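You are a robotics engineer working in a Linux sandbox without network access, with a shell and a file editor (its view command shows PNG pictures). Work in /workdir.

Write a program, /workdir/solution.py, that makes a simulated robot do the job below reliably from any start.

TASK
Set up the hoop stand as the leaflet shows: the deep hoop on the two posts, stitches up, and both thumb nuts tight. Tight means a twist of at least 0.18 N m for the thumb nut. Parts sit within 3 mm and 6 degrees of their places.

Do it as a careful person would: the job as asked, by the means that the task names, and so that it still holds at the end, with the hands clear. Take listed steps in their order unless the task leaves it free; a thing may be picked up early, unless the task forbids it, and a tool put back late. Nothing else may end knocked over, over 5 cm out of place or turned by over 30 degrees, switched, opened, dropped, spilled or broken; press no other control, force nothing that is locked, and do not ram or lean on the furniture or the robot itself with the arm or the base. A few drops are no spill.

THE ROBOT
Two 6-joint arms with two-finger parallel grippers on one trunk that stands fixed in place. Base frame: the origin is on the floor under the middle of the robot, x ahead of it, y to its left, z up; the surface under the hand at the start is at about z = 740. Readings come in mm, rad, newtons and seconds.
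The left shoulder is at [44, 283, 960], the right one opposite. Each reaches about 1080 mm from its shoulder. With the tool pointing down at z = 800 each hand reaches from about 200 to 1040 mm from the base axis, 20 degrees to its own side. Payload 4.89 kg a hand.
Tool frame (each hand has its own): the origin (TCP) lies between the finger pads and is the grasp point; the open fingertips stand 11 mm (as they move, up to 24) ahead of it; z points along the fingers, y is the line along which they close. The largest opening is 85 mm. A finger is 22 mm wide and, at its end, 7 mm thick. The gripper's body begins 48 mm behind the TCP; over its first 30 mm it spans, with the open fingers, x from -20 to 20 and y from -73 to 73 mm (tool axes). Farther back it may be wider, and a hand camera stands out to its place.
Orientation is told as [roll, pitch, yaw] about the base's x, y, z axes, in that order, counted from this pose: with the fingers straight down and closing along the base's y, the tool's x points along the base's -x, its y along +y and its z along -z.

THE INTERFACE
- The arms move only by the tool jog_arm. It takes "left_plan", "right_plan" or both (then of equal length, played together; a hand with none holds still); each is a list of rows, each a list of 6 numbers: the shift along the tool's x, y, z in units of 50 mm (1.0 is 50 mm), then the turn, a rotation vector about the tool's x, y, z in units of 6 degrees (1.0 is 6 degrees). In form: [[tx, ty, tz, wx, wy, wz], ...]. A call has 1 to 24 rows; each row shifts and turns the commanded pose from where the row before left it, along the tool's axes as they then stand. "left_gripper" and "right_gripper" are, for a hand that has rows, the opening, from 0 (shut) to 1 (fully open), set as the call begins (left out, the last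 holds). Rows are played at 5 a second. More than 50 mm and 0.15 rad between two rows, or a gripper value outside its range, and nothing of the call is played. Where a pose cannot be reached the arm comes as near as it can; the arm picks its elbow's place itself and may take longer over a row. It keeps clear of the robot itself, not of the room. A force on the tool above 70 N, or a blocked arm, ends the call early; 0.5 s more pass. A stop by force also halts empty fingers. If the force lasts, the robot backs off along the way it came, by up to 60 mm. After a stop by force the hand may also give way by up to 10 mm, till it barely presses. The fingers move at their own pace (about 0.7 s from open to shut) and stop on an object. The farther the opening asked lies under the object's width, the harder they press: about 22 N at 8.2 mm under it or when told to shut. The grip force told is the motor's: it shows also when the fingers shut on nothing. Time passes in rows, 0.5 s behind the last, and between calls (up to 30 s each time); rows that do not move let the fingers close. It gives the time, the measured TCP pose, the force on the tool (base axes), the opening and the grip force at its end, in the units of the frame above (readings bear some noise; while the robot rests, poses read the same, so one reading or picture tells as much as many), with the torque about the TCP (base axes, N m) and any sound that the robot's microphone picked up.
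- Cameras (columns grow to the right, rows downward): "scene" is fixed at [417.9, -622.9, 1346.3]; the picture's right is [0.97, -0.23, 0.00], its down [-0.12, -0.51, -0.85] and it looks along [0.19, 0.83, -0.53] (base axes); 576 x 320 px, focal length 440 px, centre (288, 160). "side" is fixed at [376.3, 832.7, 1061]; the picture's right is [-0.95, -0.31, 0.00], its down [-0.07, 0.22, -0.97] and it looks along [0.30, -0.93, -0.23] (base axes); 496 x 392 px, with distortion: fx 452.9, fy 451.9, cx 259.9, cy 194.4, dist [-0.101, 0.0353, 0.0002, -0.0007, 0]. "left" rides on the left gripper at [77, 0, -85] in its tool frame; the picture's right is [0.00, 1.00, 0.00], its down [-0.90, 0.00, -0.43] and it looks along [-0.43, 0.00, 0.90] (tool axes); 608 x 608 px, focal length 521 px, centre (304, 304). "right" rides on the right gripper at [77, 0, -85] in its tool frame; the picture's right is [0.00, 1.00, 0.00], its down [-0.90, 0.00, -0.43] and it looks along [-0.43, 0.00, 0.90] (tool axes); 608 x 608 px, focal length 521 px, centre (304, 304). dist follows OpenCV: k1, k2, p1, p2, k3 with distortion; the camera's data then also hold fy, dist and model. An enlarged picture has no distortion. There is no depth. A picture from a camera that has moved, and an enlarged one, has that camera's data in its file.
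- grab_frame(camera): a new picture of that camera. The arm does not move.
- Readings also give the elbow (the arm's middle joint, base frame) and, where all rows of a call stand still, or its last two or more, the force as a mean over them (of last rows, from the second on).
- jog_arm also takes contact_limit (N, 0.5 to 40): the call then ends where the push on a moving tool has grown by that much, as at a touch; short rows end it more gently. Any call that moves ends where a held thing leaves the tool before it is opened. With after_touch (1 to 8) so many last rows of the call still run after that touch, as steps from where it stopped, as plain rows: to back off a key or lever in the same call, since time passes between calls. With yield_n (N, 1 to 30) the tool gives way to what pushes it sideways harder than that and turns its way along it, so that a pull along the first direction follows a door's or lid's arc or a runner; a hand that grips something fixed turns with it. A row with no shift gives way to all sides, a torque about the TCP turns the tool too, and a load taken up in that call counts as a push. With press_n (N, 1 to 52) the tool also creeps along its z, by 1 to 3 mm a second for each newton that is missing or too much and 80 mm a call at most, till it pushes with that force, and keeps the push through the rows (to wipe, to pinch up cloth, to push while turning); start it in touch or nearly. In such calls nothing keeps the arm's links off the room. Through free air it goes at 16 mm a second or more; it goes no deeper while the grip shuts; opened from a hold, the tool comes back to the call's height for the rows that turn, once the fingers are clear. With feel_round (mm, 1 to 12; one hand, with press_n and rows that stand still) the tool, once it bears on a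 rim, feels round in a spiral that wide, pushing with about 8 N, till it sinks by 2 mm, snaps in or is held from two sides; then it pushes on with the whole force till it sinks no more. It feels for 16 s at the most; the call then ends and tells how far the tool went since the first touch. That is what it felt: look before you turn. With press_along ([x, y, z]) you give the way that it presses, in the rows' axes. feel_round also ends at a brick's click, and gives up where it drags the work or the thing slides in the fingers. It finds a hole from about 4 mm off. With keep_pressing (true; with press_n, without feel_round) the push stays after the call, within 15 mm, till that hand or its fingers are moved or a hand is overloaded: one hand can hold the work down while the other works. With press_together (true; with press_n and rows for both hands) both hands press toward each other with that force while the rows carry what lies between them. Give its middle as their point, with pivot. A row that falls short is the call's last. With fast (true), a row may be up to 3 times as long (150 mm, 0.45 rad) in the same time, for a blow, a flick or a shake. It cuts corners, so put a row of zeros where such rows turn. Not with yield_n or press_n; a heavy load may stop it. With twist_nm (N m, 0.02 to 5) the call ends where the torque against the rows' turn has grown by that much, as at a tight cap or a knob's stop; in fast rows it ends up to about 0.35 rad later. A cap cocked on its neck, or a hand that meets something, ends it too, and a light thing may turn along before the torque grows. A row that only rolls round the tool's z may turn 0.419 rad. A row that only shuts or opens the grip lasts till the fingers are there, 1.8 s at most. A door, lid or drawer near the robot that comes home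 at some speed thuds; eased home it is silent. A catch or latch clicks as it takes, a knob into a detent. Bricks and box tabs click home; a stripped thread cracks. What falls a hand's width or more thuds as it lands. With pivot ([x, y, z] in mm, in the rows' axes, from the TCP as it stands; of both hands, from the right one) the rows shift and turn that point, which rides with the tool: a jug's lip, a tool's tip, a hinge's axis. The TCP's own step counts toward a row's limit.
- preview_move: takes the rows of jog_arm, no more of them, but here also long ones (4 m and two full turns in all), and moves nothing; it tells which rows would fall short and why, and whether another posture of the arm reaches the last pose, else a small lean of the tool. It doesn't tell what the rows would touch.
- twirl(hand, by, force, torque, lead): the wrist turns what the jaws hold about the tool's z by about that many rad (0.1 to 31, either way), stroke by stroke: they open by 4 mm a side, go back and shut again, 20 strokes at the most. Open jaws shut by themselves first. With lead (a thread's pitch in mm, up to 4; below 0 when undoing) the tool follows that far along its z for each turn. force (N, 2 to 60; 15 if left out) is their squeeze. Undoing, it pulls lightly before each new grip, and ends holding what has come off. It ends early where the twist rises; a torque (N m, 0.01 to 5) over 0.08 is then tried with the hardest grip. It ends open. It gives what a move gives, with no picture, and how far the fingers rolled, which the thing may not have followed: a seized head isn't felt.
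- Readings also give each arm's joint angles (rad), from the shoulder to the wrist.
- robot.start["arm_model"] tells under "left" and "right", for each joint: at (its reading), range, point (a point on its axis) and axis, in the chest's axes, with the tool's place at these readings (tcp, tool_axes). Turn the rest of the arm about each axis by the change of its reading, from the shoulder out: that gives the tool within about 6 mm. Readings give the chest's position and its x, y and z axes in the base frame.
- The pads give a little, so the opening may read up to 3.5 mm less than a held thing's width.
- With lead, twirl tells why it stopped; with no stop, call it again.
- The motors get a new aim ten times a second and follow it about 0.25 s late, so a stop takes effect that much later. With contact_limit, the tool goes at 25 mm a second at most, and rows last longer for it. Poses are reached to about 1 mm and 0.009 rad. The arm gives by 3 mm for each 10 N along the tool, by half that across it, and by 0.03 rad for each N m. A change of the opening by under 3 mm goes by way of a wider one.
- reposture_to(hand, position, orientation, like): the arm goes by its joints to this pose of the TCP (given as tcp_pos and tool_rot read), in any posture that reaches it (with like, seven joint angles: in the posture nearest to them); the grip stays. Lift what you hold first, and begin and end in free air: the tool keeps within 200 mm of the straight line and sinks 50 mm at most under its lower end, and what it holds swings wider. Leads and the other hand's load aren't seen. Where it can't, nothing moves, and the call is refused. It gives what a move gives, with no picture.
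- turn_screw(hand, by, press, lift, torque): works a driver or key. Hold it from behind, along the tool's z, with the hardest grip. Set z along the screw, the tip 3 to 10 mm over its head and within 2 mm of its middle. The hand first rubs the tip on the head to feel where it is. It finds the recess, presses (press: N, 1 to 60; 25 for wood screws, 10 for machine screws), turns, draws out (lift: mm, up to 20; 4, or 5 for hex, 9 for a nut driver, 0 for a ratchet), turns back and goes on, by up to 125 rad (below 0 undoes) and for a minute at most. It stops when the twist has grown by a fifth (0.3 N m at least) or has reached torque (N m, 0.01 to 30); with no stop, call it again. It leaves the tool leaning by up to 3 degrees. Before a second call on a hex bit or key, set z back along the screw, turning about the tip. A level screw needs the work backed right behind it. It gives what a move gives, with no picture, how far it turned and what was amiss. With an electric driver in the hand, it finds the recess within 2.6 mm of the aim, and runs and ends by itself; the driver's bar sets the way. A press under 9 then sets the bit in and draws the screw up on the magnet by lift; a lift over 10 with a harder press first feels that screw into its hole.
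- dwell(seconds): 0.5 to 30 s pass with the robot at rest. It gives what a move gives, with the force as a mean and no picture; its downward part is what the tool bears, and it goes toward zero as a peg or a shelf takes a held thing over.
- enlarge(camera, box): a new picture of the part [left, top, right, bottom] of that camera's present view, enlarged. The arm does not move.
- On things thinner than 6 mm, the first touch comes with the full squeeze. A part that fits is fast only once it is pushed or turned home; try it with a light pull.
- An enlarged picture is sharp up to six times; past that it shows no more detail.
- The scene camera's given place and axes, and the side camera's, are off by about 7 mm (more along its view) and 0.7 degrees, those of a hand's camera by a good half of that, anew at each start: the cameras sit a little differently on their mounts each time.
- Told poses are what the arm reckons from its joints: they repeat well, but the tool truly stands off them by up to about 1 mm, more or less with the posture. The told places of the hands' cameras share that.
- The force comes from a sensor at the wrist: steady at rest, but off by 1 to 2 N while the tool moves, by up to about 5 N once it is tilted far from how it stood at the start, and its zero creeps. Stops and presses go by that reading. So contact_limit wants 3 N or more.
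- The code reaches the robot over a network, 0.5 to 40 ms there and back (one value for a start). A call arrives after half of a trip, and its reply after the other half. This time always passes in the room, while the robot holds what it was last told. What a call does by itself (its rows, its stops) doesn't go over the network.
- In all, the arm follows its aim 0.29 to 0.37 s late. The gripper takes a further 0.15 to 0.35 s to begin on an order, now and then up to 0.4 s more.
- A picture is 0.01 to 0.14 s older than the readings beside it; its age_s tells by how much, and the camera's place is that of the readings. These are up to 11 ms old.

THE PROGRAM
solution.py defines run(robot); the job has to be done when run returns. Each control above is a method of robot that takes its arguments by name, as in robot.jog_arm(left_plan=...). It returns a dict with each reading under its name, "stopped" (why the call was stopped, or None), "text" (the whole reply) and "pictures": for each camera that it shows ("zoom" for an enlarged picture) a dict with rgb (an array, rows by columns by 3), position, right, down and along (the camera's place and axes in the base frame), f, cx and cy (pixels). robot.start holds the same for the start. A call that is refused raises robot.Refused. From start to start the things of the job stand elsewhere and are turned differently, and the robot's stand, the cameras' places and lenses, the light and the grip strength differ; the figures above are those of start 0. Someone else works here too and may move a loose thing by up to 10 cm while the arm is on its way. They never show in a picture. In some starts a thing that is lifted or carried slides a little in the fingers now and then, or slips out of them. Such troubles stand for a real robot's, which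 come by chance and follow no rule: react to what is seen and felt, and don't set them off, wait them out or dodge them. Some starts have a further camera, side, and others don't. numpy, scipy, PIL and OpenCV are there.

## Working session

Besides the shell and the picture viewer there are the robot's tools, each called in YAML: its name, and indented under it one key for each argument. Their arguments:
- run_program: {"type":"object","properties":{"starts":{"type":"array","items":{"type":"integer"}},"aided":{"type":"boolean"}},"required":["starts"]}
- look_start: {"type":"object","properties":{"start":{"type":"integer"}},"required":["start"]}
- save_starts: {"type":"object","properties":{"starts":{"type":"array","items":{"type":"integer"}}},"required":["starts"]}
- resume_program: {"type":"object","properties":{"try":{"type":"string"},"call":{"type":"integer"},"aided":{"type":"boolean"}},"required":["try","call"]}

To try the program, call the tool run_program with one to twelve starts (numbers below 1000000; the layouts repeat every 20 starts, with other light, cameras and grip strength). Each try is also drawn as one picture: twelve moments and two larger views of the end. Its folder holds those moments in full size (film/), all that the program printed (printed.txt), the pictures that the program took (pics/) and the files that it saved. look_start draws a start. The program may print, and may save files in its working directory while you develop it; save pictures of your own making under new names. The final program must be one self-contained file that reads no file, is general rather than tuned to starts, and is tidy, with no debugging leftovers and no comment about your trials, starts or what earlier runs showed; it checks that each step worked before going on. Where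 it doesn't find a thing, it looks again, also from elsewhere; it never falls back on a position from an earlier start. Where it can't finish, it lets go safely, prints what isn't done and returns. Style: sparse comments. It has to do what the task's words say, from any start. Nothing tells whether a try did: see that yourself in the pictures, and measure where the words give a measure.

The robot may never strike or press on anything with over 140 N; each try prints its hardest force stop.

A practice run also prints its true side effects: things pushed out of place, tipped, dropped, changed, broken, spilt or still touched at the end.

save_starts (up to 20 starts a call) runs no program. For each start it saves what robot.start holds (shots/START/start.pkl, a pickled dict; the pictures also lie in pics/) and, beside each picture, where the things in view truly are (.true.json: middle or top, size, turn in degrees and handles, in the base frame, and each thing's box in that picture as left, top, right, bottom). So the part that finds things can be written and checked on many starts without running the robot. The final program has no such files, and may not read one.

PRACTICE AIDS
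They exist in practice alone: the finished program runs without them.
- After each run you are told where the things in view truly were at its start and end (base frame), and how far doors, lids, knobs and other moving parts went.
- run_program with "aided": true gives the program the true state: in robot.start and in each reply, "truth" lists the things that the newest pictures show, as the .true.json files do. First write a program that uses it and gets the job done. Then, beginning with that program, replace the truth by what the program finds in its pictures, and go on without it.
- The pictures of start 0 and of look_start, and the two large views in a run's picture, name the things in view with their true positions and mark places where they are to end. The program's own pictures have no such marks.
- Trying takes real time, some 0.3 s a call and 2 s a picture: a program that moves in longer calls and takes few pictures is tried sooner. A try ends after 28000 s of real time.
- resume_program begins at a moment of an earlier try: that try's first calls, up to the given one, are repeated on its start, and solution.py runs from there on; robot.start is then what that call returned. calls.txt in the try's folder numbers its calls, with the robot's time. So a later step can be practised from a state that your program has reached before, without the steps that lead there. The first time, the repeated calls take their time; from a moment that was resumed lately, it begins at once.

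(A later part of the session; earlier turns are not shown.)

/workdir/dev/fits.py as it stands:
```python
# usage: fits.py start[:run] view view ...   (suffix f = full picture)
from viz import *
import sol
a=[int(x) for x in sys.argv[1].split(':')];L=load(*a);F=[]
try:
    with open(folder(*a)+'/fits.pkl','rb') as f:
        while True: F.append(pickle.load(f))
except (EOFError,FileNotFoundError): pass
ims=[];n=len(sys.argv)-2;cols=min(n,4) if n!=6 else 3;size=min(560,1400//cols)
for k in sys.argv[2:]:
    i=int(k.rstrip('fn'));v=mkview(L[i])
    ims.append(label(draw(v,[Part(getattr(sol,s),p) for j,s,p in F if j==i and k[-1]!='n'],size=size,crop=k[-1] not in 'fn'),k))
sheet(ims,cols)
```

run_program:
  starts: [1002,1014,1027,1009,1023,1086]
  aided: true

```text
start 1002: the program ran to its end; ended at 1315 s after 462 calls; force stops 0; side effects: none; picture: runs/032_start1002/film.png
truly, at the start (base frame, mm): hoop stand base middle [700.0, 54.0, 755.0], turned 80.0 degrees; square post middle [475.0, 168.0, 803.0], turned -90.0 degrees; square post middle [475.0, 112.0, 803.0], turned -90.0 degrees; deep embroidery hoop middle [571.0, 317.0, 748.0], turned 0.0 degrees; thumb nut middle [547.0, 126.0, 747.0], turned -138.0 degrees; thumb nut middle [604.0, 128.0, 747.0], turned 27.0 degrees; notched arm middle [590.0, -177.0, 750.0], turned -180.0 degrees; notched arm middle [590.0, -119.0, 750.0], turned -180.0 degrees; swift foot middle [635.0, -345.0, 789.0], turned -90.0 degrees; bearing ring middle [465.0, -260.0, 745.0], turned -90.0 degrees; skein swift leaflet middle [884.0, -325.0, 873.0], turned -90.0 degrees; bearing ring middle [465.0, -330.0, 745.0], turned -90.0 degrees; red tape gun middle [614.0, 502.0, 769.0], turned 10.0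 degrees; swift knob middle [465.0, -403.0, 752.0], turned -90.0 degrees; swift peg middle [635.0, -525.0, 786.0], turned -90.0 degrees; swift peg middle [585.0, -525.0, 786.0], turned -90.0 degrees
truly, at the end (base frame, mm): hoop stand base middle [700.0, 54.0, 755.0], turned 80.0 degrees; square post middle [685.0, -32.0, 813.0], turned -102.0 degrees; square post middle [714.0, 141.0, 813.0], turned 81.0 degrees; deep embroidery hoop middle [705.0, 54.0, 863.0], turned -99.0 degrees; thumb nut middle [685.0, -32.0, 883.0], turned 57.0 degrees; thumb nut middle [631.0, 0.0, 747.0], turned 35.0 degrees; swift peg middle [485.0, -525.0, 786.0], turned -90.0 degrees; swift peg middle [535.0, -525.0, 786.0], turned -90.0 degrees; swift peg middle [585.0, -525.0, 786.0], turned -90.0 degrees; swift knob middle [465.0, -403.0, 752.0], turned -90.0 degrees; swift peg middle [635.0, -525.0, 786.0], turned -90.0 degrees; bearing ring middle [465.0, -330.0, 745.0], turned -90.0 degrees; red tape gun middle [614.0, 502.0, 769.0], turned 10.0 degrees; brown carton right bottom flap middle [490.0, 680.0, 744.0], turned to -0.0 degrees (shut 90.0, open 0.0); bearing ring middle [465.0, -260.0, 745.0], turned -90.0 degrees; brown carton back bottom flap middle [486.0, 710.0, 751.0], turned to 0.0 degrees (shut 90.0, open 0.0)
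truly, parts that move: brown carton right bottom flap turns from 90 (shut) to 0 (open) degrees: -0 at the start, -0 to -0 on the way, -0 at the end; brown carton back bottom flap turns from 90 (shut) to 0 (open) degrees: 0 at the start, 0 to 0 on the way, 0 at the end; brown carton back wall turns from 90 (shut) to 0 (open) degrees: 178 at the start, 178 to 178 on the way, 178 at the end; brown carton back top flap turns from 90 (shut) to 0 (open) degrees: 0 at the start, 0 to 0 on the way, 0 at the end; brown carton right wall turns from 90 (shut) to 0 (open) degrees: 2 at the start, 2 to 2 on the way, 2 at the end
Setback: wedged on purpose.
Setback: the hoop is not where it was.
Setback: dragged on purpose.
Setback: the thumb nut had to be slid clear.
Setback: the thumb nut had to be slid clear.
Setback: the thumb nut had to be slid clear.
Setback: the thumb nut had to be slid clear.
Setback: the thumb nut had to be slid clear.
Setback: the thumb nut had to be slid clear.
Setback: the thumb nut had to be slid clear.
Not done: a thumb nut is not in its place.

start 1014: the program ran to its end; ended at 1175 s after 415 calls; force stops 0; side effects: none; picture: runs/032_start1014/film.png
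truly, at the start (base frame, mm): hoop stand base middle [783.0, 50.0, 755.0], turned 12.0 degrees; square post middle [625.0, 68.0, 803.0], turned -90.0 degrees; square post middle [625.0, 12.0, 803.0], turned -90.0 degrees; deep embroidery hoop middle [760.0, 217.0, 748.0], turned 1.0 degrees; thumb nut middle [759.0, -102.0, 747.0], turned 29.0 degrees; thumb nut middle [621.0, 258.0, 747.0], turned 51.0 degrees; notched arm middle [740.0, -277.0, 750.0], turned -180.0 degrees; notched arm middle [740.0, -219.0, 750.0], turned -180.0 degrees; bearing ring middle [615.0, -360.0, 745.0], turned -90.0 degrees; bearing ring middle [615.0, -430.0, 745.0], turned -90.0 degrees; red tape gun middle [764.0, 402.0, 769.0], turned 10.0 degrees; swift foot middle [785.0, -445.0, 789.0], turned -90.0 degrees; swift knob middle [615.0, -503.0, 752.0], turned -90.0 degrees; brown carton right bottom flap middle [640.0, 580.0, 744.0], turned to -0.0 degrees (shut 90.0, open 0.0); swift peg middle [685.0, -625.0, 786.0], turned -90.0 degrees; swift peg middle [635.0, -625.0, 786.0], turned -90.0 degrees
truly, at the end (base frame, mm): hoop stand base middle [783.0, 50.0, 755.0], turned 12.0 degrees; square post middle [697.0, 31.0, 813.0], turned -80.0 degrees; square post middle [869.0, 68.0, 813.0], turned -80.0 degrees; deep embroidery hoop middle [781.0, 54.0, 863.0], turned 12.0 degrees; thumb nut middle [697.0, 31.0, 883.0], turned 176.0 degrees; thumb nut middle [869.0, 68.0, 883.0], turned 93.0 degrees; swift knob middle [615.0, -503.0, 752.0], turned -90.0 degrees; bearing ring middle [615.0, -430.0, 745.0], turned -90.0 degrees; swift peg middle [635.0, -625.0, 786.0], turned -90.0 degrees; bearing ring middle [615.0, -360.0, 745.0], turned -90.0 degrees; brown carton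 right bottom flap middle [640.0, 580.0, 744.0], turned to -0.0 degrees (shut 90.0, open 0.0); brown carton back bottom flap middle [636.0, 610.0, 751.0], turned to 0.0 degrees (shut 90.0, open 0.0); swift peg middle [685.0, -625.0, 786.0], turned -90.0 degrees; swift peg middle [735.0, -625.0, 786.0], turned -90.0 degrees; brown carton right wall middle [720.0, 580.0, 744.0], turned to 2.0 degrees (shut 90.0, open 0.0); brown carton back wall middle [720.0, 610.0, 751.0], turned to 178.0 degrees (shut 90.0, open 0.0)
truly, parts that move: brown carton right bottom flap turns from 90 (shut) to 0 (open) degrees: -0 at the start, -0 to -0 on the way, -0 at the end; brown carton back bottom flap turns from 90 (shut) to 0 (open) degrees: 0 at the start, 0 to 0 on the way, 0 at the end; brown carton right wall turns from 90 (shut) to 0 (open) degrees: 2 at the start, 2 to 2 on the way, 2 at the end; brown carton back wall turns from 90 (shut) to 0 (open) degrees: 178 at the start, 178 to 178 on the way, 178 at the end; brown carton back top flap turns from 90 (shut) to 0 (open) degrees: 0 at the start, 0 to 0 on the way, 0 at the end; brown carton right top flap turns from 90 (shut) to 0 (open) degrees: -0 at the start, -0 to -0 on the way, -0 at the end
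Setback: wedged on purpose.
Setback: flipped on purpose.
Setback: the right hand was stopped in row 14 (right hand): the held thing left the tool; the commanded pose is now the measured one.
Setback: dragged on purpose.
Setback: the thumb nut is not where it was.
The hoop stand is set up.

start 1027: the program ran to its end; ended at 1535 s after 531 calls; force stops 0; side effects: none; picture: runs/032_start1027/film.png
truly, at the start (base frame, mm): hoop stand base middle [692.0, -129.0, 755.0], turned -31.0 degrees; square post middle [525.0, 18.0, 803.0], turned -90.0 degrees; square post middle [525.0, -38.0, 803.0], turned -90.0 degrees; deep embroidery hoop middle [642.0, 147.0, 748.0], turned -19.0 degrees; thumb nut middle [588.0, 13.0, 747.0], turned -16.0 degrees; thumb nut middle [526.0, -101.0, 747.0], turned -92.0 degrees; notched arm middle [640.0, -269.0, 750.0], turned -180.0 degrees; red tape gun middle [664.0, 352.0, 769.0], turned 10.0 degrees; notched arm middle [640.0, -327.0, 750.0], turned 180.0 degrees; bearing ring middle [515.0, -410.0, 745.0], turned -90.0 degrees; bearing ring middle [515.0, -480.0, 745.0], turned -90.0 degrees; swift foot middle [685.0, -495.0, 789.0], turned -90.0 degrees; swift knob middle [515.0, -553.0, 752.0], turned -90.0 degrees
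truly, at the end (base frame, mm): hoop stand base middle [692.0, -129.0, 755.0], turned -31.0 degrees; square post middle [616.0, -84.0, 813.0], turned -121.0 degrees; square post middle [767.0, -174.0, 813.0], turned 150.0 degrees; deep embroidery hoop middle [695.0, -125.0, 863.0], turned -30.0 degrees; thumb nut middle [632.0, -162.0, 747.0], turned 6.0 degrees; thumb nut middle [767.0, -174.0, 883.0], turned 68.0 degrees; bearing ring middle [515.0, -480.0, 745.0], turned -90.0 degrees; swift knob middle [515.0, -553.0, 752.0], turned -90.0 degrees; bearing ring middle [515.0, -410.0, 745.0], turned -90.0 degrees; brown carton back bottom flap middle [536.0, 560.0, 751.0], turned to 0.0 degrees (shut 90.0, open 0.0); brown carton right bottom flap middle [540.0, 530.0, 744.0], turned to -0.0 degrees (shut 90.0, open 0.0); swift peg middle [535.0, -675.0, 786.0], turned -90.0 degrees; swift peg middle [585.0, -675.0, 786.0], turned -90.0 degrees; brown carton back wall middle [620.0, 560.0, 751.0], turned to 178.0 degrees (shut 90.0, open 0.0); swift peg middle [635.0, -675.0, 786.0], turned -90.0 degrees; swift foot middle [685.0, -495.0, 789.0], turned -90.0 degrees
truly, parts that move: brown carton back bottom flap turns from 90 (shut) to 0 (open) degrees: 0 at the start, 0 to 0 on the way, 0 at the end; brown carton right bottom flap turns from 90 (shut) to 0 (open) degrees: -0 at the start, -0 to -0 on the way, -0 at the end; brown carton back wall turns from 90 (shut) to 0 (open) degrees: 178 at the start, 178 to 178 on the way, 178 at the end; brown carton left bottom flap turns from 90 (shut) to 0 (open) degrees: 0 at the start, 0 to 0 on the way, 0 at the end; brown carton back top flap turns from 90 (shut) to 0 (open) degrees: 0 at the start, 0 to 0 on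 the way, 0 at the end; brown carton left wall turns from 90 (shut) to 0 (open) degrees: 2 at the start, 2 to 2 on the way, 2 at the end; brown carton right wall turns from 90 (shut) to 0 (open) degrees: 2 at the start, 2 to 2 on the way, 2 at the end
Setback: wedged on purpose.
Setback: flipped on purpose.
Setback: the hoop is not where it was.
Setback: dragged on purpose.
Setback: the thumb nut had to be slid clear.
Setback: the thumb nut had to be slid clear.
Setback: the thumb nut had to be slid clear.
Setback: the thumb nut had to be slid clear.
Setback: the thumb nut had to be slid clear.
Setback: the thumb nut had to be slid clear.
Setback: the thumb nut had to be slid clear.
Not done: a thumb nut is not in its place.

start 1009: the program ran to its end; ended at 1402 s after 509 calls; force stops 0; side effects: none; picture: runs/032_start1009/film.png
truly, at the start (base frame, mm): hoop stand base middle [525.0, -53.0, 755.0], turned 17.0 degrees; square post middle [425.0, 118.0, 803.0], turned -90.0 degrees; square post middle [425.0, 62.0, 803.0], turned -90.0 degrees; deep embroidery hoop middle [563.0, 221.0, 748.0], turned -7.0 degrees; thumb nut middle [551.0, 76.0, 747.0], turned 67.0 degrees; thumb nut middle [683.0, 6.0, 747.0], turned 40.0 degrees; hoop stand leaflet middle [819.0, 111.0, 873.0], turned -90.0 degrees; notched arm middle [540.0, -169.0, 750.0], turned -180.0 degrees; notched arm middle [540.0, -227.0, 750.0], turned 180.0 degrees; red tape gun middle [564.0, 452.0, 769.0], turned 10.0 degrees; bearing ring middle [415.0, -310.0, 745.0], turned -90.0 degrees; swift foot middle [585.0, -395.0, 789.0], turned -90.0 degrees; bearing ring middle [415.0, -380.0, 745.0], turned -90.0 degrees; swift knob middle [415.0, -453.0, 752.0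], turned -90.0 degrees; skein swift leaflet middle [834.0, -375.0, 873.0], turned -90.0 degrees
truly, at the end (base frame, mm): hoop stand base middle [525.0, -53.0, 755.0], turned 17.0 degrees; square post middle [441.0, -77.0, 813.0], turned -163.0 degrees; square post middle [610.0, -28.0, 813.0], turned -163.0 degrees; deep embroidery hoop middle [550.0, 301.0, 748.0], turned 180.0 degrees; thumb nut middle [562.0, 23.0, 747.0], turned 143.0 degrees; thumb nut middle [683.0, 6.0, 747.0], turned 40.0 degrees; swift peg middle [435.0, -575.0, 786.0], turned -90.0 degrees; swift peg middle [485.0, -575.0, 786.0], turned -90.0 degrees; swift peg middle [535.0, -575.0, 786.0], turned -90.0 degrees; swift knob middle [415.0, -453.0, 752.0], turned -90.0 degrees; swift peg middle [585.0, -575.0, 786.0], turned -90.0 degrees; bearing ring middle [415.0, -380.0, 745.0], turned -90.0 degrees; red tape gun middle [564.0, 452.0, 769.0], turned 10.0 degrees; brown carton right bottom flap middle [440.0, 630.0, 744.0], turned to -0.0 degrees (shut 90.0, open 0.0); swift foot middle [585.0, -395.0, 789.0], turned -90.0 degrees; bearing ring middle [415.0, -310.0, 745.0], turned -90.0 degrees
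truly, parts that move: brown carton right bottom flap turns from 90 (shut) to 0 (open) degrees: -0 at the start, -0 to -0 on the way, -0 at the end; brown carton back bottom flap turns from 90 (shut) to 0 (open) degrees: 0 at the start, 0 to 0 on the way, 0 at the end; brown carton right wall turns from 90 (shut) to 0 (open) degrees: 2 at the start, 2 to 2 on the way, 2 at the end; brown carton back wall turns from 90 (shut) to 0 (open) degrees: 178 at the start, 178 to 178 on the way, 178 at the end; brown carton back top flap turns from 90 (shut) to 0 (open) degrees: 0 at the start, 0 to 0 on the way, 0 at the end; brown carton front bottom flap turns from 90 (shut) to 0 (open) degrees: 0 at the start, 0 to 0 on the way, 0 at the end; brown carton right top flap turns from 90 (shut) to 0 (open) degrees: -0 at the start, -0 to -0 on the way, -0 at the end
Setback: wedged on purpose.
Setback: flipped on purpose.
Setback: the fingers missed the hoop.
Setback: the hoop is not where it was.
Setback: the hoop is not where it was.
Setback: the hoop is not where it was.
Setback: the hoop is not where it was.
Setback: the hoop is not where it was.
Setback: the hoop is not where it was.
Setback: the hoop is not where it was.
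Not done: a hoop is not in its place.
Not done: a thumb nut is not in its place.
Not done: a thumb nut is not in its place.

start 1023: the program ran to its end; ended at 780 s after 327 calls; force stops 0; side effects: none; picture: runs/032_start1023/film.png
truly, at the start (base frame, mm): hoop stand base middle [622.0, -40.0, 755.0], turned 44.0 degrees; square post middle [475.0, 18.0, 803.0], turned -90.0 degrees; square post middle [475.0, -38.0, 803.0], turned -90.0 degrees; deep embroidery hoop middle [632.0, 167.0, 748.0], turned -3.0 degrees; thumb nut middle [461.0, -151.0, 747.0], turned 8.0 degrees; thumb nut middle [440.0, 133.0, 747.0], turned 75.0 degrees; swift foot middle [635.0, -495.0, 789.0], turned -90.0 degrees; notched arm middle [590.0, -327.0, 750.0], turned 180.0 degrees; skein swift leaflet middle [884.0, -475.0, 873.0], turned -90.0 degrees; notched arm middle [590.0, -269.0, 750.0], turned -180.0 degrees; swift peg middle [635.0, -675.0, 786.0], turned -90.0 degrees; bearing ring middle [465.0, -410.0, 745.0], turned -90.0 degrees; bearing ring middle [465.0, -480.0, 745.0], turned -90.0 degrees; swift peg middle [585.0, -675.0, 786.0], turned -90.0 degrees; swift knob middle [465.0, -553.0, 752.0], turned -90.0 degrees; swift peg middle [535.0, -675.0, 786.0], turned -90.0 degrees
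truly, at the end (base frame, mm): hoop stand base middle [622.0, -40.0, 755.0], turned 44.0 degrees; square post middle [559.0, -102.0, 813.0], turned -138.0 degrees; square post middle [685.0, 21.0, 813.0], turned -138.0 degrees; deep embroidery hoop middle [618.0, -37.0, 863.0], turned 45.0 degrees; thumb nut middle [559.0, -102.0, 883.0], turned -95.0 degrees; thumb nut middle [685.0, 21.0, 883.0], turned -3.0 degrees; bearing ring middle [465.0, -480.0, 745.0], turned -90.0 degrees; swift knob middle [465.0, -553.0, 752.0], turned -90.0 degrees; brown carton back bottom flap middle [486.0, 560.0, 751.0], turned to 0.0 degrees (shut 90.0, open 0.0); brown carton right bottom flap middle [490.0, 530.0, 744.0], turned to -0.0 degrees (shut 90.0, open 0.0); bearing ring middle [465.0, -410.0, 745.0], turned -90.0 degrees; swift peg middle [485.0, -675.0, 786.0], turned -90.0 degrees; brown carton back wall middle [570.0, 560.0, 751.0], turned to 178.0 degrees (shut 90.0, open 0.0); swift peg middle [535.0, -675.0, 786.0], turned -90.0 degrees; swift peg middle [585.0, -675.0, 786.0], turned -90.0 degrees; swift foot middle [635.0, -495.0, 789.0], turned -90.0 degrees
truly, parts that move: brown carton back bottom flap turns from 90 (shut) to 0 (open) degrees: 0 at the start, 0 to 0 on the way, 0 at the end; brown carton right bottom flap turns from 90 (shut) to 0 (open) degrees: -0 at the start, -0 to -0 on the way, -0 at the end; brown carton back wall turns from 90 (shut) to 0 (open) degrees: 178 at the start, 178 to 178 on the way, 178 at the end; brown carton back top flap turns from 90 (shut) to 0 (open) degrees: 0 at the start, 0 to 0 on the way, 0 at the end; brown carton front bottom flap turns from 90 (shut) to 0 (open) degrees: 0 at the start, 0 to 0 on the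 way, 0 at the end; brown carton left bottom flap turns from 90 (shut) to 0 (open) degrees: 0 at the start, 0 to 0 on the way, 0 at the end; brown carton left wall turns from 90 (shut) to 0 (open) degrees: 2 at the start, 2 to 2 on the way, 2 at the end; brown carton left top flap turns from 90 (shut) to 0 (open) degrees: 0 at the start, 0 to 0 on the way, 0 at the end
Setback: wedged on purpose.
Setback: the fingers met something on the way to the hoop.
Setback: dragged on purpose.
The hoop stand is set up.

start 1086: the program ran to its end; ended at 1024 s after 388 calls; force stops 0; side effects: none; picture: runs/032_start1086/film.png
truly, at the start (base frame, mm): hoop stand base middle [804.0, -18.0, 755.0], turned 82.0 degrees; square post middle [575.0, 118.0, 803.0], turned -90.0 degrees; square post middle [575.0, 62.0, 803.0], turned -90.0 degrees; deep embroidery hoop middle [745.0, 241.0, 748.0], turned -90.0 degrees; thumb nut middle [649.0, 17.0, 747.0], turned -137.0 degrees; thumb nut middle [615.0, 248.0, 747.0], turned -154.0 degrees; notched arm middle [690.0, -227.0, 750.0], turned 180.0 degrees; notched arm middle [690.0, -169.0, 750.0], turned -180.0 degrees; bearing ring middle [565.0, -310.0, 745.0], turned -90.0 degrees; bearing ring middle [565.0, -380.0, 745.0], turned -90.0 degrees; swift foot middle [735.0, -395.0, 789.0], turned -90.0 degrees; swift knob middle [565.0, -453.0, 752.0], turned -90.0 degrees; red tape gun middle [714.0, 452.0, 769.0], turned 10.0 degrees
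truly, at the end (base frame, mm): hoop stand base middle [804.0, -18.0, 755.0], turned 82.0 degrees; square post middle [815.0, 69.0, 813.0], turned 80.0 degrees; square post middle [792.0, -105.0, 813.0], turned 80.0 degrees; deep embroidery hoop middle [809.0, -19.0, 863.0], turned -98.0 degrees; thumb nut middle [815.0, 69.0, 883.0], turned 143.0 degrees; thumb nut middle [792.0, -105.0, 883.0], turned 105.0 degrees; swift peg middle [585.0, -575.0, 786.0], turned -90.0 degrees; swift knob middle [565.0, -453.0, 752.0], turned -90.0 degrees; swift peg middle [635.0, -575.0, 786.0], turned -90.0 degrees; bearing ring middle [565.0, -380.0, 745.0], turned -90.0 degrees; bearing ring middle [565.0, -310.0, 745.0], turned -90.0 degrees; swift peg middle [685.0, -575.0, 786.0], turned -90.0 degrees; brown carton right bottom flap middle [590.0, 630.0, 744.0], turned to -0.0 degrees (shut 90.0, open 0.0); brown carton back bottom flap middle [586.0, 660.0, 751.0], turned to 0.0 degrees (shut 90.0, open 0.0); swift peg middle [735.0, -575.0, 786.0], turned -90.0 degrees; brown carton right wall middle [670.0, 630.0, 744.0], turned to 2.0 degrees (shut 90.0, open 0.0)
truly, parts that move: brown carton right bottom flap turns from 90 (shut) to 0 (open) degrees: -0 at the start, -0 to -0 on the way, -0 at the end; brown carton back bottom flap turns from 90 (shut) to 0 (open) degrees: 0 at the start, 0 to 0 on the way, 0 at the end; brown carton right wall turns from 90 (shut) to 0 (open) degrees: 2 at the start, 2 to 2 on the way, 2 at the end; brown carton back wall turns from 90 (shut) to 0 (open) degrees: 178 at the start, 178 to 178 on the way, 178 at the end; brown carton back top flap turns from 90 (shut) to 0 (open) degrees: 0 at the start, 0 to 0 on the way, 0 at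 the end
Setback: wedged on purpose.
Setback: flipped on purpose.
Setback: dragged on purpose.
The hoop stand is set up.
```

```bash
cd /workdir; for s in 1002 1027 1014; do echo $s; grep -A9 '^< drag' runs/032_start$s/log.txt | head -21 | grep -e 'drag' -e contact_limit -e press_n | sed -e 's/, /,/g' -e 's/; the commanded pose.*//' -e 's/ T \[[^]]*\]//' -e "s/'press_along[^}]*//" | cut -c1-230; done; dev/lg 032_start1009 150 | sed -n 6,26p
```

```text
1002
< drag (left,[622.4,-4.8,783.4] z[0.3,0.17,-0.94],[-30.0,0.0,0.0])  
  #251 jog_arm l 24 {'contact_limit': 4.0} t 587.1 [614.7,-10.2,810.3] [0.003,0.352,-2.614] F [-0.3,-1.2,0.8] w 0.0 19.0  
  #252 jog_arm l 4 {'contact_limit': 4.0} t 588.5 [620.7,-6.3,791.9] [0.003,0.352,-2.614] F [-0.2,-1.2,0.5] w 0.0 18.4  
  #253 jog_arm l 24 {'contact_limit': 4.0} t 591.9 [622.1,-5.5,780.6] [0.005,0.352,-2.614] F [0.1,-1.1,1.3] w 0.0 18.9 STOP stopped in row 14 (left hand): the force on the tool changed by as much as was asked
  #254 jog_arm l 12 {'press_n': 5.0,} t 595.0 [592.3,-5.0,770.7] [0.005,0.352,-2.614] F [0.5,-1.4,0.1] w 0.0 18.3  
!! fill dragged on purpose 
< drag (left,[623.0,-3.3,783.4] z[0.3,0.17,-0.94],[-30.0,0.0,0.0])  
  #279 jog_arm l 24 {'contact_limit': 4.0} t 686.1 [615.1,-7.8,809.1] [-0.002,0.348,-2.615] F [0.0,-1.3,1.4] w 0.0 18.2  
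  #280 jog_arm l 4 {'contact_limit': 4.0} t 687.5 [620.6,-4.6,790.7] [-0.002,0.348,-2.615] F [0.0,-1.1,1.1] w 0.0 17.6  
  #281 jog_arm l 24 {'contact_limit': 4.0} t 690.8 [622.4,-3.7,780.4] [-0.002,0.348,-2.615] F [-0.5,-1.4,1.0] w 0.0 18.3 STOP stopped in row 14 (left hand): the force on the tool changed by as much as was asked
  #282 jog_arm l 12 {'press_n': 5.0,} t 693.8 [591.9,-2.9,769.3] [-0.002,0.348,-2.615] F [0.1,-1.4,0.5] w 0.0 17.7  
1027
< drag (right,[622.1,-173.7,783.0] z[0.4,0.4,-0.83],[-60.0,0.0,0.0])  
  #312 jog_arm r 24 {'contact_limit': 4.0} t 792.3 [602.1,-191.7,822.9] [-0.007,0.597,-2.361] F [-0.5,1.5,0.6] w 0.0 17.1  
  #313 jog_arm r 8 {'contact_limit': 4.0} t 794.5 [618.4,-176.2,789.9] [-0.007,0.597,-2.361] F [-0.9,2.0,0.6] w 0.0 17.7  
  #314 jog_arm r 24 {'contact_limit': 4.0} t 797.8 [619.4,-175.2,779.6] [-0.005,0.597,-2.361] F [-0.9,1.0,1.7] w 0.0 17.3 STOP stopped in row 14 (right hand): the force on the tool changed by as much as was asked
  #315 jog_arm r 24 {'press_n': 5.0,} t 803.2 [560.3,-175.7,765.7] [-0.002,0.602,-2.36] F [2.6,1.2,5.6] w 0.0 17.9  
!! fill dragged on purpose 
< drag (right,[621.9,-171.2,783.0] z[0.4,0.4,-0.83],[-59.0885,-10.4189,0.0])  
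  #340 jog_arm r 24 {'contact_limit': 4.0} t 892.5 [601.8,-189.5,823.1] [-0.003,0.595,-2.356] F [-0.9,1.7,0.6] w 0.0 22.4  
  #341 jog_arm r 8 {'contact_limit': 4.0} t 894.7 [616.8,-174.2,790.3] [-0.003,0.595,-2.356] F [-0.7,1.4,0.6] w 0.0 22.7  
  #342 jog_arm r 24 {'contact_limit': 4.0} t 897.9 [618.8,-172.4,779.6] [-0.003,0.595,-2.356] F [-0.4,1.9,2.1] w 0.0 21.0 STOP stopped in row 13 (right hand): the force on the tool changed by as much as was asked
  #343 jog_arm r 24 {'press_n': 5.0,} t 903.3 [559.8,-183.6,765.6] [-0.002,0.601,-2.356] F [2.1,2.0,4.2] w 0.0 22.9  
1014
< drag (right,[785.3,-24.6,783.0] z[0.0,0.56,-0.83],[-0.0,-60.0,0.0])  
  #306 jog_arm r 24 {'contact_limit': 4.0} t 830.9 [784.9,-52.7,821.8] [-0.002,0.598,-1.573] F [-0.1,-1.5,1.1] w 0.0 23.6  
  #307 jog_arm r 8 {'contact_limit': 4.0} t 833.2 [784.9,-30.6,789.6] [-0.002,0.598,-1.573] F [0.0,-1.8,1.3] w 0.0 23.5  
  #308 jog_arm r 24 {'contact_limit': 4.0} t 836.5 [785.0,-28.4,779.9] [-0.002,0.598,-1.573] F [0.1,-1.9,1.4] w 0.0 22.8 STOP stopped in row 14 (right hand): the force on the tool changed by as much as was asked
  #309 jog_arm r 24 {'press_n': 5.0,} t 842.0 [785.3,-87.9,765.9] [0.0,0.604,-1.571] F [-0.5,0.8,4.9] w 0.0 23.5  
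!! fill dragged on purpose 
> take  hoop h[562,216,755] r[3.142,-0,3.016] [4 from 10]
< detour ([4 from 48],[556,297,740] z[0,0,1])  
> take  hoop h[556,217,756] r[3.142,0,1.047] [4 from 48]
> turn_over  left [556,297,740] z[0,0,1]
< read 00000 TRUE hoop [550,301,748] y180 t180
< strays 1581@[551,297,759]
< identify  v51 h[550,296,756] r[-3.142,-0,3.141] [0.89 1.   0.95 1.  ] lost 0
> take  post p[425,118,760] [4 from 8.425]
> take  post p[425,62,760] [4 from 7.751]
< detour ([4 from 52],[556,297,740] z[0,0,1])  
> take  hoop h[550,296,756] r[-3.142,-0,3.141] [4 from 52]
!! take the fingers missed the hoop 
< read 11000 TRUE hoop [550,301,748] y180 t180
< strays 1784@[551,297,762]
< identify  v78 h[550,296,755] r[-3.142,-0,-0.001] [0.89 1.   0.95 1.  ] lost 0
< detour ([4 from 58],[556,297,740] z[0,0,1])  
> take  hoop h[550,296,756] r[-3.142,-0,-0.001] [4 from 58]
!! take the hoop is not where it was v84 h[546,293,756] r[-3.142,-0,-0.063] [nan nan nan nan]
< read 11000 TRUE hoop [550,301,748] y180 t180
< strays 1745@[551,299,761]
< identify  v93 h[550,296,756] r[3.142,-0,3.141] [0.89 1.   0.95 1.  ] lost 0
```

```bash
cd /workdir; grep -c '^< drag' runs/0[12]*/log.txt | grep -v ':0'; for r in $(grep -l '^< drag' runs/0[12]*/log.txt); do echo $r; grep -e '^< drag' -e '^< read' -e '^> drag' $r | grep -B2 -A1 '^< drag' | sed -e 's/^< read .* filled/< read/' -e 's/, /,/g' | cut -c1-140 | head -8; done; grep -B9 'fingers missed the hoop' runs/032_start1009/log.txt | sed -e 's/, /,/g' -e 's/ T \[[^]]*\]//'| cut -c1-170; cd dev; python3 fits.py 1009:32 68n 69n 84n
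```

```text
runs/016_start10/log.txt:1
runs/016_start11/log.txt:1
runs/021_start21/log.txt:1
runs/023_start102/log.txt:2
runs/023_start104/log.txt:3
runs/023_start112/log.txt:3
runs/024_start100/log.txt:1
runs/016_start10/log.txt
< read 11000 TRUE hoop [656,-87,777] y-9 t162 (13 s)
> drag  hoop h[655.3,-81.1,785.1] r[-3.127,-0.319,-0.16]
< drag (right,[657.8,-81.4,814.8] z[0.0,0.0,-1.0],[-77.9423,-45.0,0.0])  
runs/016_start11/log.txt
< read 11000 TRUE hoop [689,147,764] y-66 t167 (17 s)
> drag  hoop h[695.7,150.6,770.5] r[-2.922,0.065,1.997]
< drag (left,[694.4,149.5,799.6] z[0.0,0.0,-1.0],[-68.944,57.8509,0.0])  
< read 11000 TRUE hoop [636,194,748] y-65 t180 (18 s)
runs/021_start21/log.txt
< read 11110 TRUE nut [423,30,753] y-179 t90 (9 s)
> drag  thumb nut t[422.4,36.6,753.4] r[1.588,-1.571,0.0]
< drag (left,[422.5,27.6,794.3] z[0.0,0.0,-1.0],[-20.5212,-56.3816,0.0])  
< read 11110 TRUE nut [422,7,747] y-116 t180 (10 s)
runs/023_start102/log.txt
< read 00000 TRUE post [566,161,757] y-163 t90 (30 s)
> drag  post p[578.1,118.9,756.9] r[-1.565,-0.863,0.285]
< drag (left,[566.0,159.7,801.4] z[0.0,0.0,-1.0],[15.6283,-88.6327,0.0])  
< read 10000 TRUE post [577,106,752] y-161 t90 (31 s)
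> drag  post p[591.1,64.6,752.0] r[-1.245,-1.571,0.0]
< drag (left,[577.5,104.9,791.4] z[0.0,0.0,-1.0],[-0.0,-60.0,0.0])  
< read 10000 TRUE post [578,51,752] y-162 t90 (30 s)
runs/023_start104/log.txt
< read 11100 TRUE nut [444,-121,747] y34 t180 (16 s)
> drag  thumb nut t[442.5,-120.3,754.0] r[-3.142,0.0,0.0]
< drag (right,[442.5,-120.3,781.4] z[0.0,0.0,-1.0],[0.0,30.0,0.0])  
< read 11100 TRUE nut [445,-110,747] y33 t180 (19 s)
> drag  thumb nut t[444.6,-109.4,754.0] r[3.142,-0.0,0.0]
< drag (right,[444.6,-109.4,781.4] z[0.0,0.0,-1.0],[-5.2094,29.5442,0.0])  
< read 11100 TRUE  (15 s)
> drag  thumb nut t[445.0,-97.4,753.9] r[3.142,0.0,0.0]
runs/023_start112/log.txt
< read 11000 TRUE nut [587,5,747] y36 t180 (19 s)
> drag  thumb nut t[588.0,4.1,754.0] r[3.142,0.0,0.0]
< drag (left,[588.0,4.1,781.5] z[0.0,0.0,-1.0],[-22.9813,-19.2836,0.0])  
< read 11000 TRUE  (15 s)
< read 11000 TRUE nut [557,-91,747] y49 t180 (15 s)
> drag  thumb nut t[557.8,-91.5,754.1] r[-3.142,0.0,0.0]
< drag (right,[557.8,-91.5,781.5] z[0.0,0.0,-1.0],[10.2606,28.1908,0.0])  
< read 11000 TRUE  (20 s)
runs/024_start100/log.txt
< read 11000 TRUE hoop [708,122,824] y-5 t64; nut [620,105,747] y8 t180 (19 s)
> drag  thumb nut t[620.2,105.0,753.8] r[3.142,0.0,0.0]
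< drag (left,[617.6,109.6,782.6] z[0.28,-0.49,-0.83],[30.7818,84.5723,0.0])  
< read 11000 TRUE hoop [754,238,748] y32 t180; nut [634,133,747] y5 t180 (18 s)
  #222 jog_arm r 14 {} t 572.4 [335.7,254.4,922.0] [0.003,0.694,2.768] F [0.1,0.5,-0.2] w 46.1 0.0  {'right hand out of reach,approached as far as the arm can': 'row 3 (r
  #223 jog_arm r 24 {'contact_limit': 4.0} t 573.5 [337.1,254.0,919.9] [0.003,0.694,2.768] F [-0.4,1.1,0.0] w 46.1 0.1  {'right hand out of reach,approached as far as the
  #224 jog_arm r 13 {'contact_limit': 4.0} t 574.4 [337.0,254.0,920.0] [0.003,0.694,2.768] F [-0.4,1.4,-0.3] w 46.1 0.1  {'right hand out of reach,approached as far as th
  view 69 right
  #226 jog_arm r 1 {} t 575.5 [337.0,254.0,919.9] [0.003,0.694,2.768] F [-0.2,0.9,-0.2] w 46.1 0.1  
  #227 jog_arm r 13 {} t 576.7 [337.0,254.0,919.9] [0.003,0.694,2.768] F [0.0,0.8,0.0] w 46.1 0.1  {'right hand out of reach,approached as far as the arm can': 'row 2 (ro
  #228 jog_arm r 8 {'contact_limit': 4.0} t 577.5 [337.0,254.0,919.9] [0.003,0.694,2.768] F [-0.2,0.9,-0.4] w 46.1 0.0  {'right hand out of reach,approached as far as the
  #229 jog_arm r 3 {'right_gripper': 0.0} t 579.4 [337.0,254.0,919.9] [0.003,0.694,2.768] F [0.2,1.0,-0.1] w 0.0 22.3  {'left_mean force': [0.69,0.72,-0.01],'right_mean f
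  #230 jog_arm r 3 {'right_gripper': 0.54} t 581.5 [337.1,254.0,919.9] [0.003,0.694,2.768] F [-0.1,0.7,0.2] w 45.6 0.1  {'left_mean force': [0.67,0.72,-0.01],'right_mean 
!! take the fingers missed the hoop 
```

View /workdir/dev/v.png

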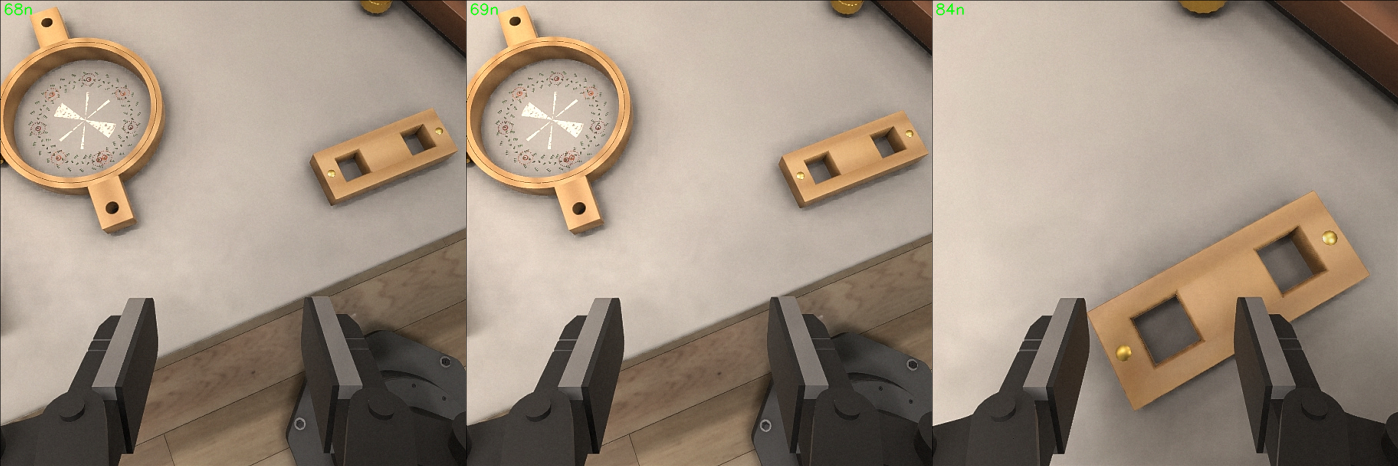

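```bash
cd /workdir; grep 'out of reach' runs/032_start1009/log.txt | sed -e 's/, /,/g' -e 's/ F \[.*\] w/ w/' -e "s/hand out of reach,approached as far as the arm can//" | cut -c1-330 | awk 'NR==1||NR==7||NR==9||NR==12'; grep -c 'out of reach' runs/0[23]*/log.txt | grep -v ':0'; dev/lg 032_start1009 150 | grep -e detour -e '> take' | tail -8; cat runs/0[23]*/log.txt | grep -v 1009 | grep -o "out of reach[^}]*" | sed 's/[0-9][0-9.]*/N/g' | cut -c50-200 | sort | uniq -c | sort -rn | head
```

```text
  #218 jog_arm r 17 {'right_gripper': 0.54} t 569.1 [335.4,253.1,922.2] [0.004,0.695,2.76] w 46.1 0.0  {'right ': 'row 8 (row 8: the arm would meet the other arm; short by 9.0 mm and 0.07 rad)'}
  #228 jog_arm r 8 {'contact_limit': 4.0} t 577.5 [337.0,254.0,919.9] [0.003,0.694,2.768] w 46.1 0.0  {'right ': 'row 1 (row 1: the arm would meet the other arm; short by 5.0 mm and 0.0 rad)'}
  #232 jog_arm r 13 {} t 583.9 [336.0,254.2,922.0] [0.003,0.694,2.768] w 46.1 0.1  {'right ': 'row 3 (row 3: the arm would meet the other arm; short by 4.0 mm and 0.035 rad)'}
  #268 jog_arm r 17 {} t 695.1 [315.5,178.5,941.0] [0.0,0.674,2.653] w 46.3 0.0  {'right ': 'row 3 (row 3: the arm would meet the other arm; short by 5.0 mm and 0.017 rad)'}
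runs/020_start22/log.txt:3
runs/021_start8/log.txt:2
runs/023_start104/log.txt:4
runs/024_start119/log.txt:6
runs/032_start1002/log.txt:7
runs/032_start1009/log.txt:34
runs/032_start1027/log.txt:12
runs/032_start1086/log.txt:2
> take  hoop h[550,296,756] r[-3.142,-0,-0.001] [4 from 70]
> take  hoop h[550,297,740] [4 from 10]
< detour ([4 from 76],[556,297,740] z[0,0,1])  
> take  hoop h[550,296,756] r[3.142,-0,3.141] [4 from 76]
< detour ([4 from 81],[556,297,740] z[0,0,1])  
> take  hoop h[550,296,756] r[-3.142,-0,3.141] [4 from 81]
< detour ([4 from 88],[556,297,740] z[0,0,1])  
> take  hoop h[550,296,756] r[-3.142,0,-0.001] [4 from 88]
     63 'row N (row N: the arm would meet the other arm; short by N mm and N rad)'
      3 'row N (row N: joint N at its end (N is at the shoulder); short by N mm and N rad)'
      1 "row N (row N: the arm would meet the robot's body; short by N mm and N rad)"
```

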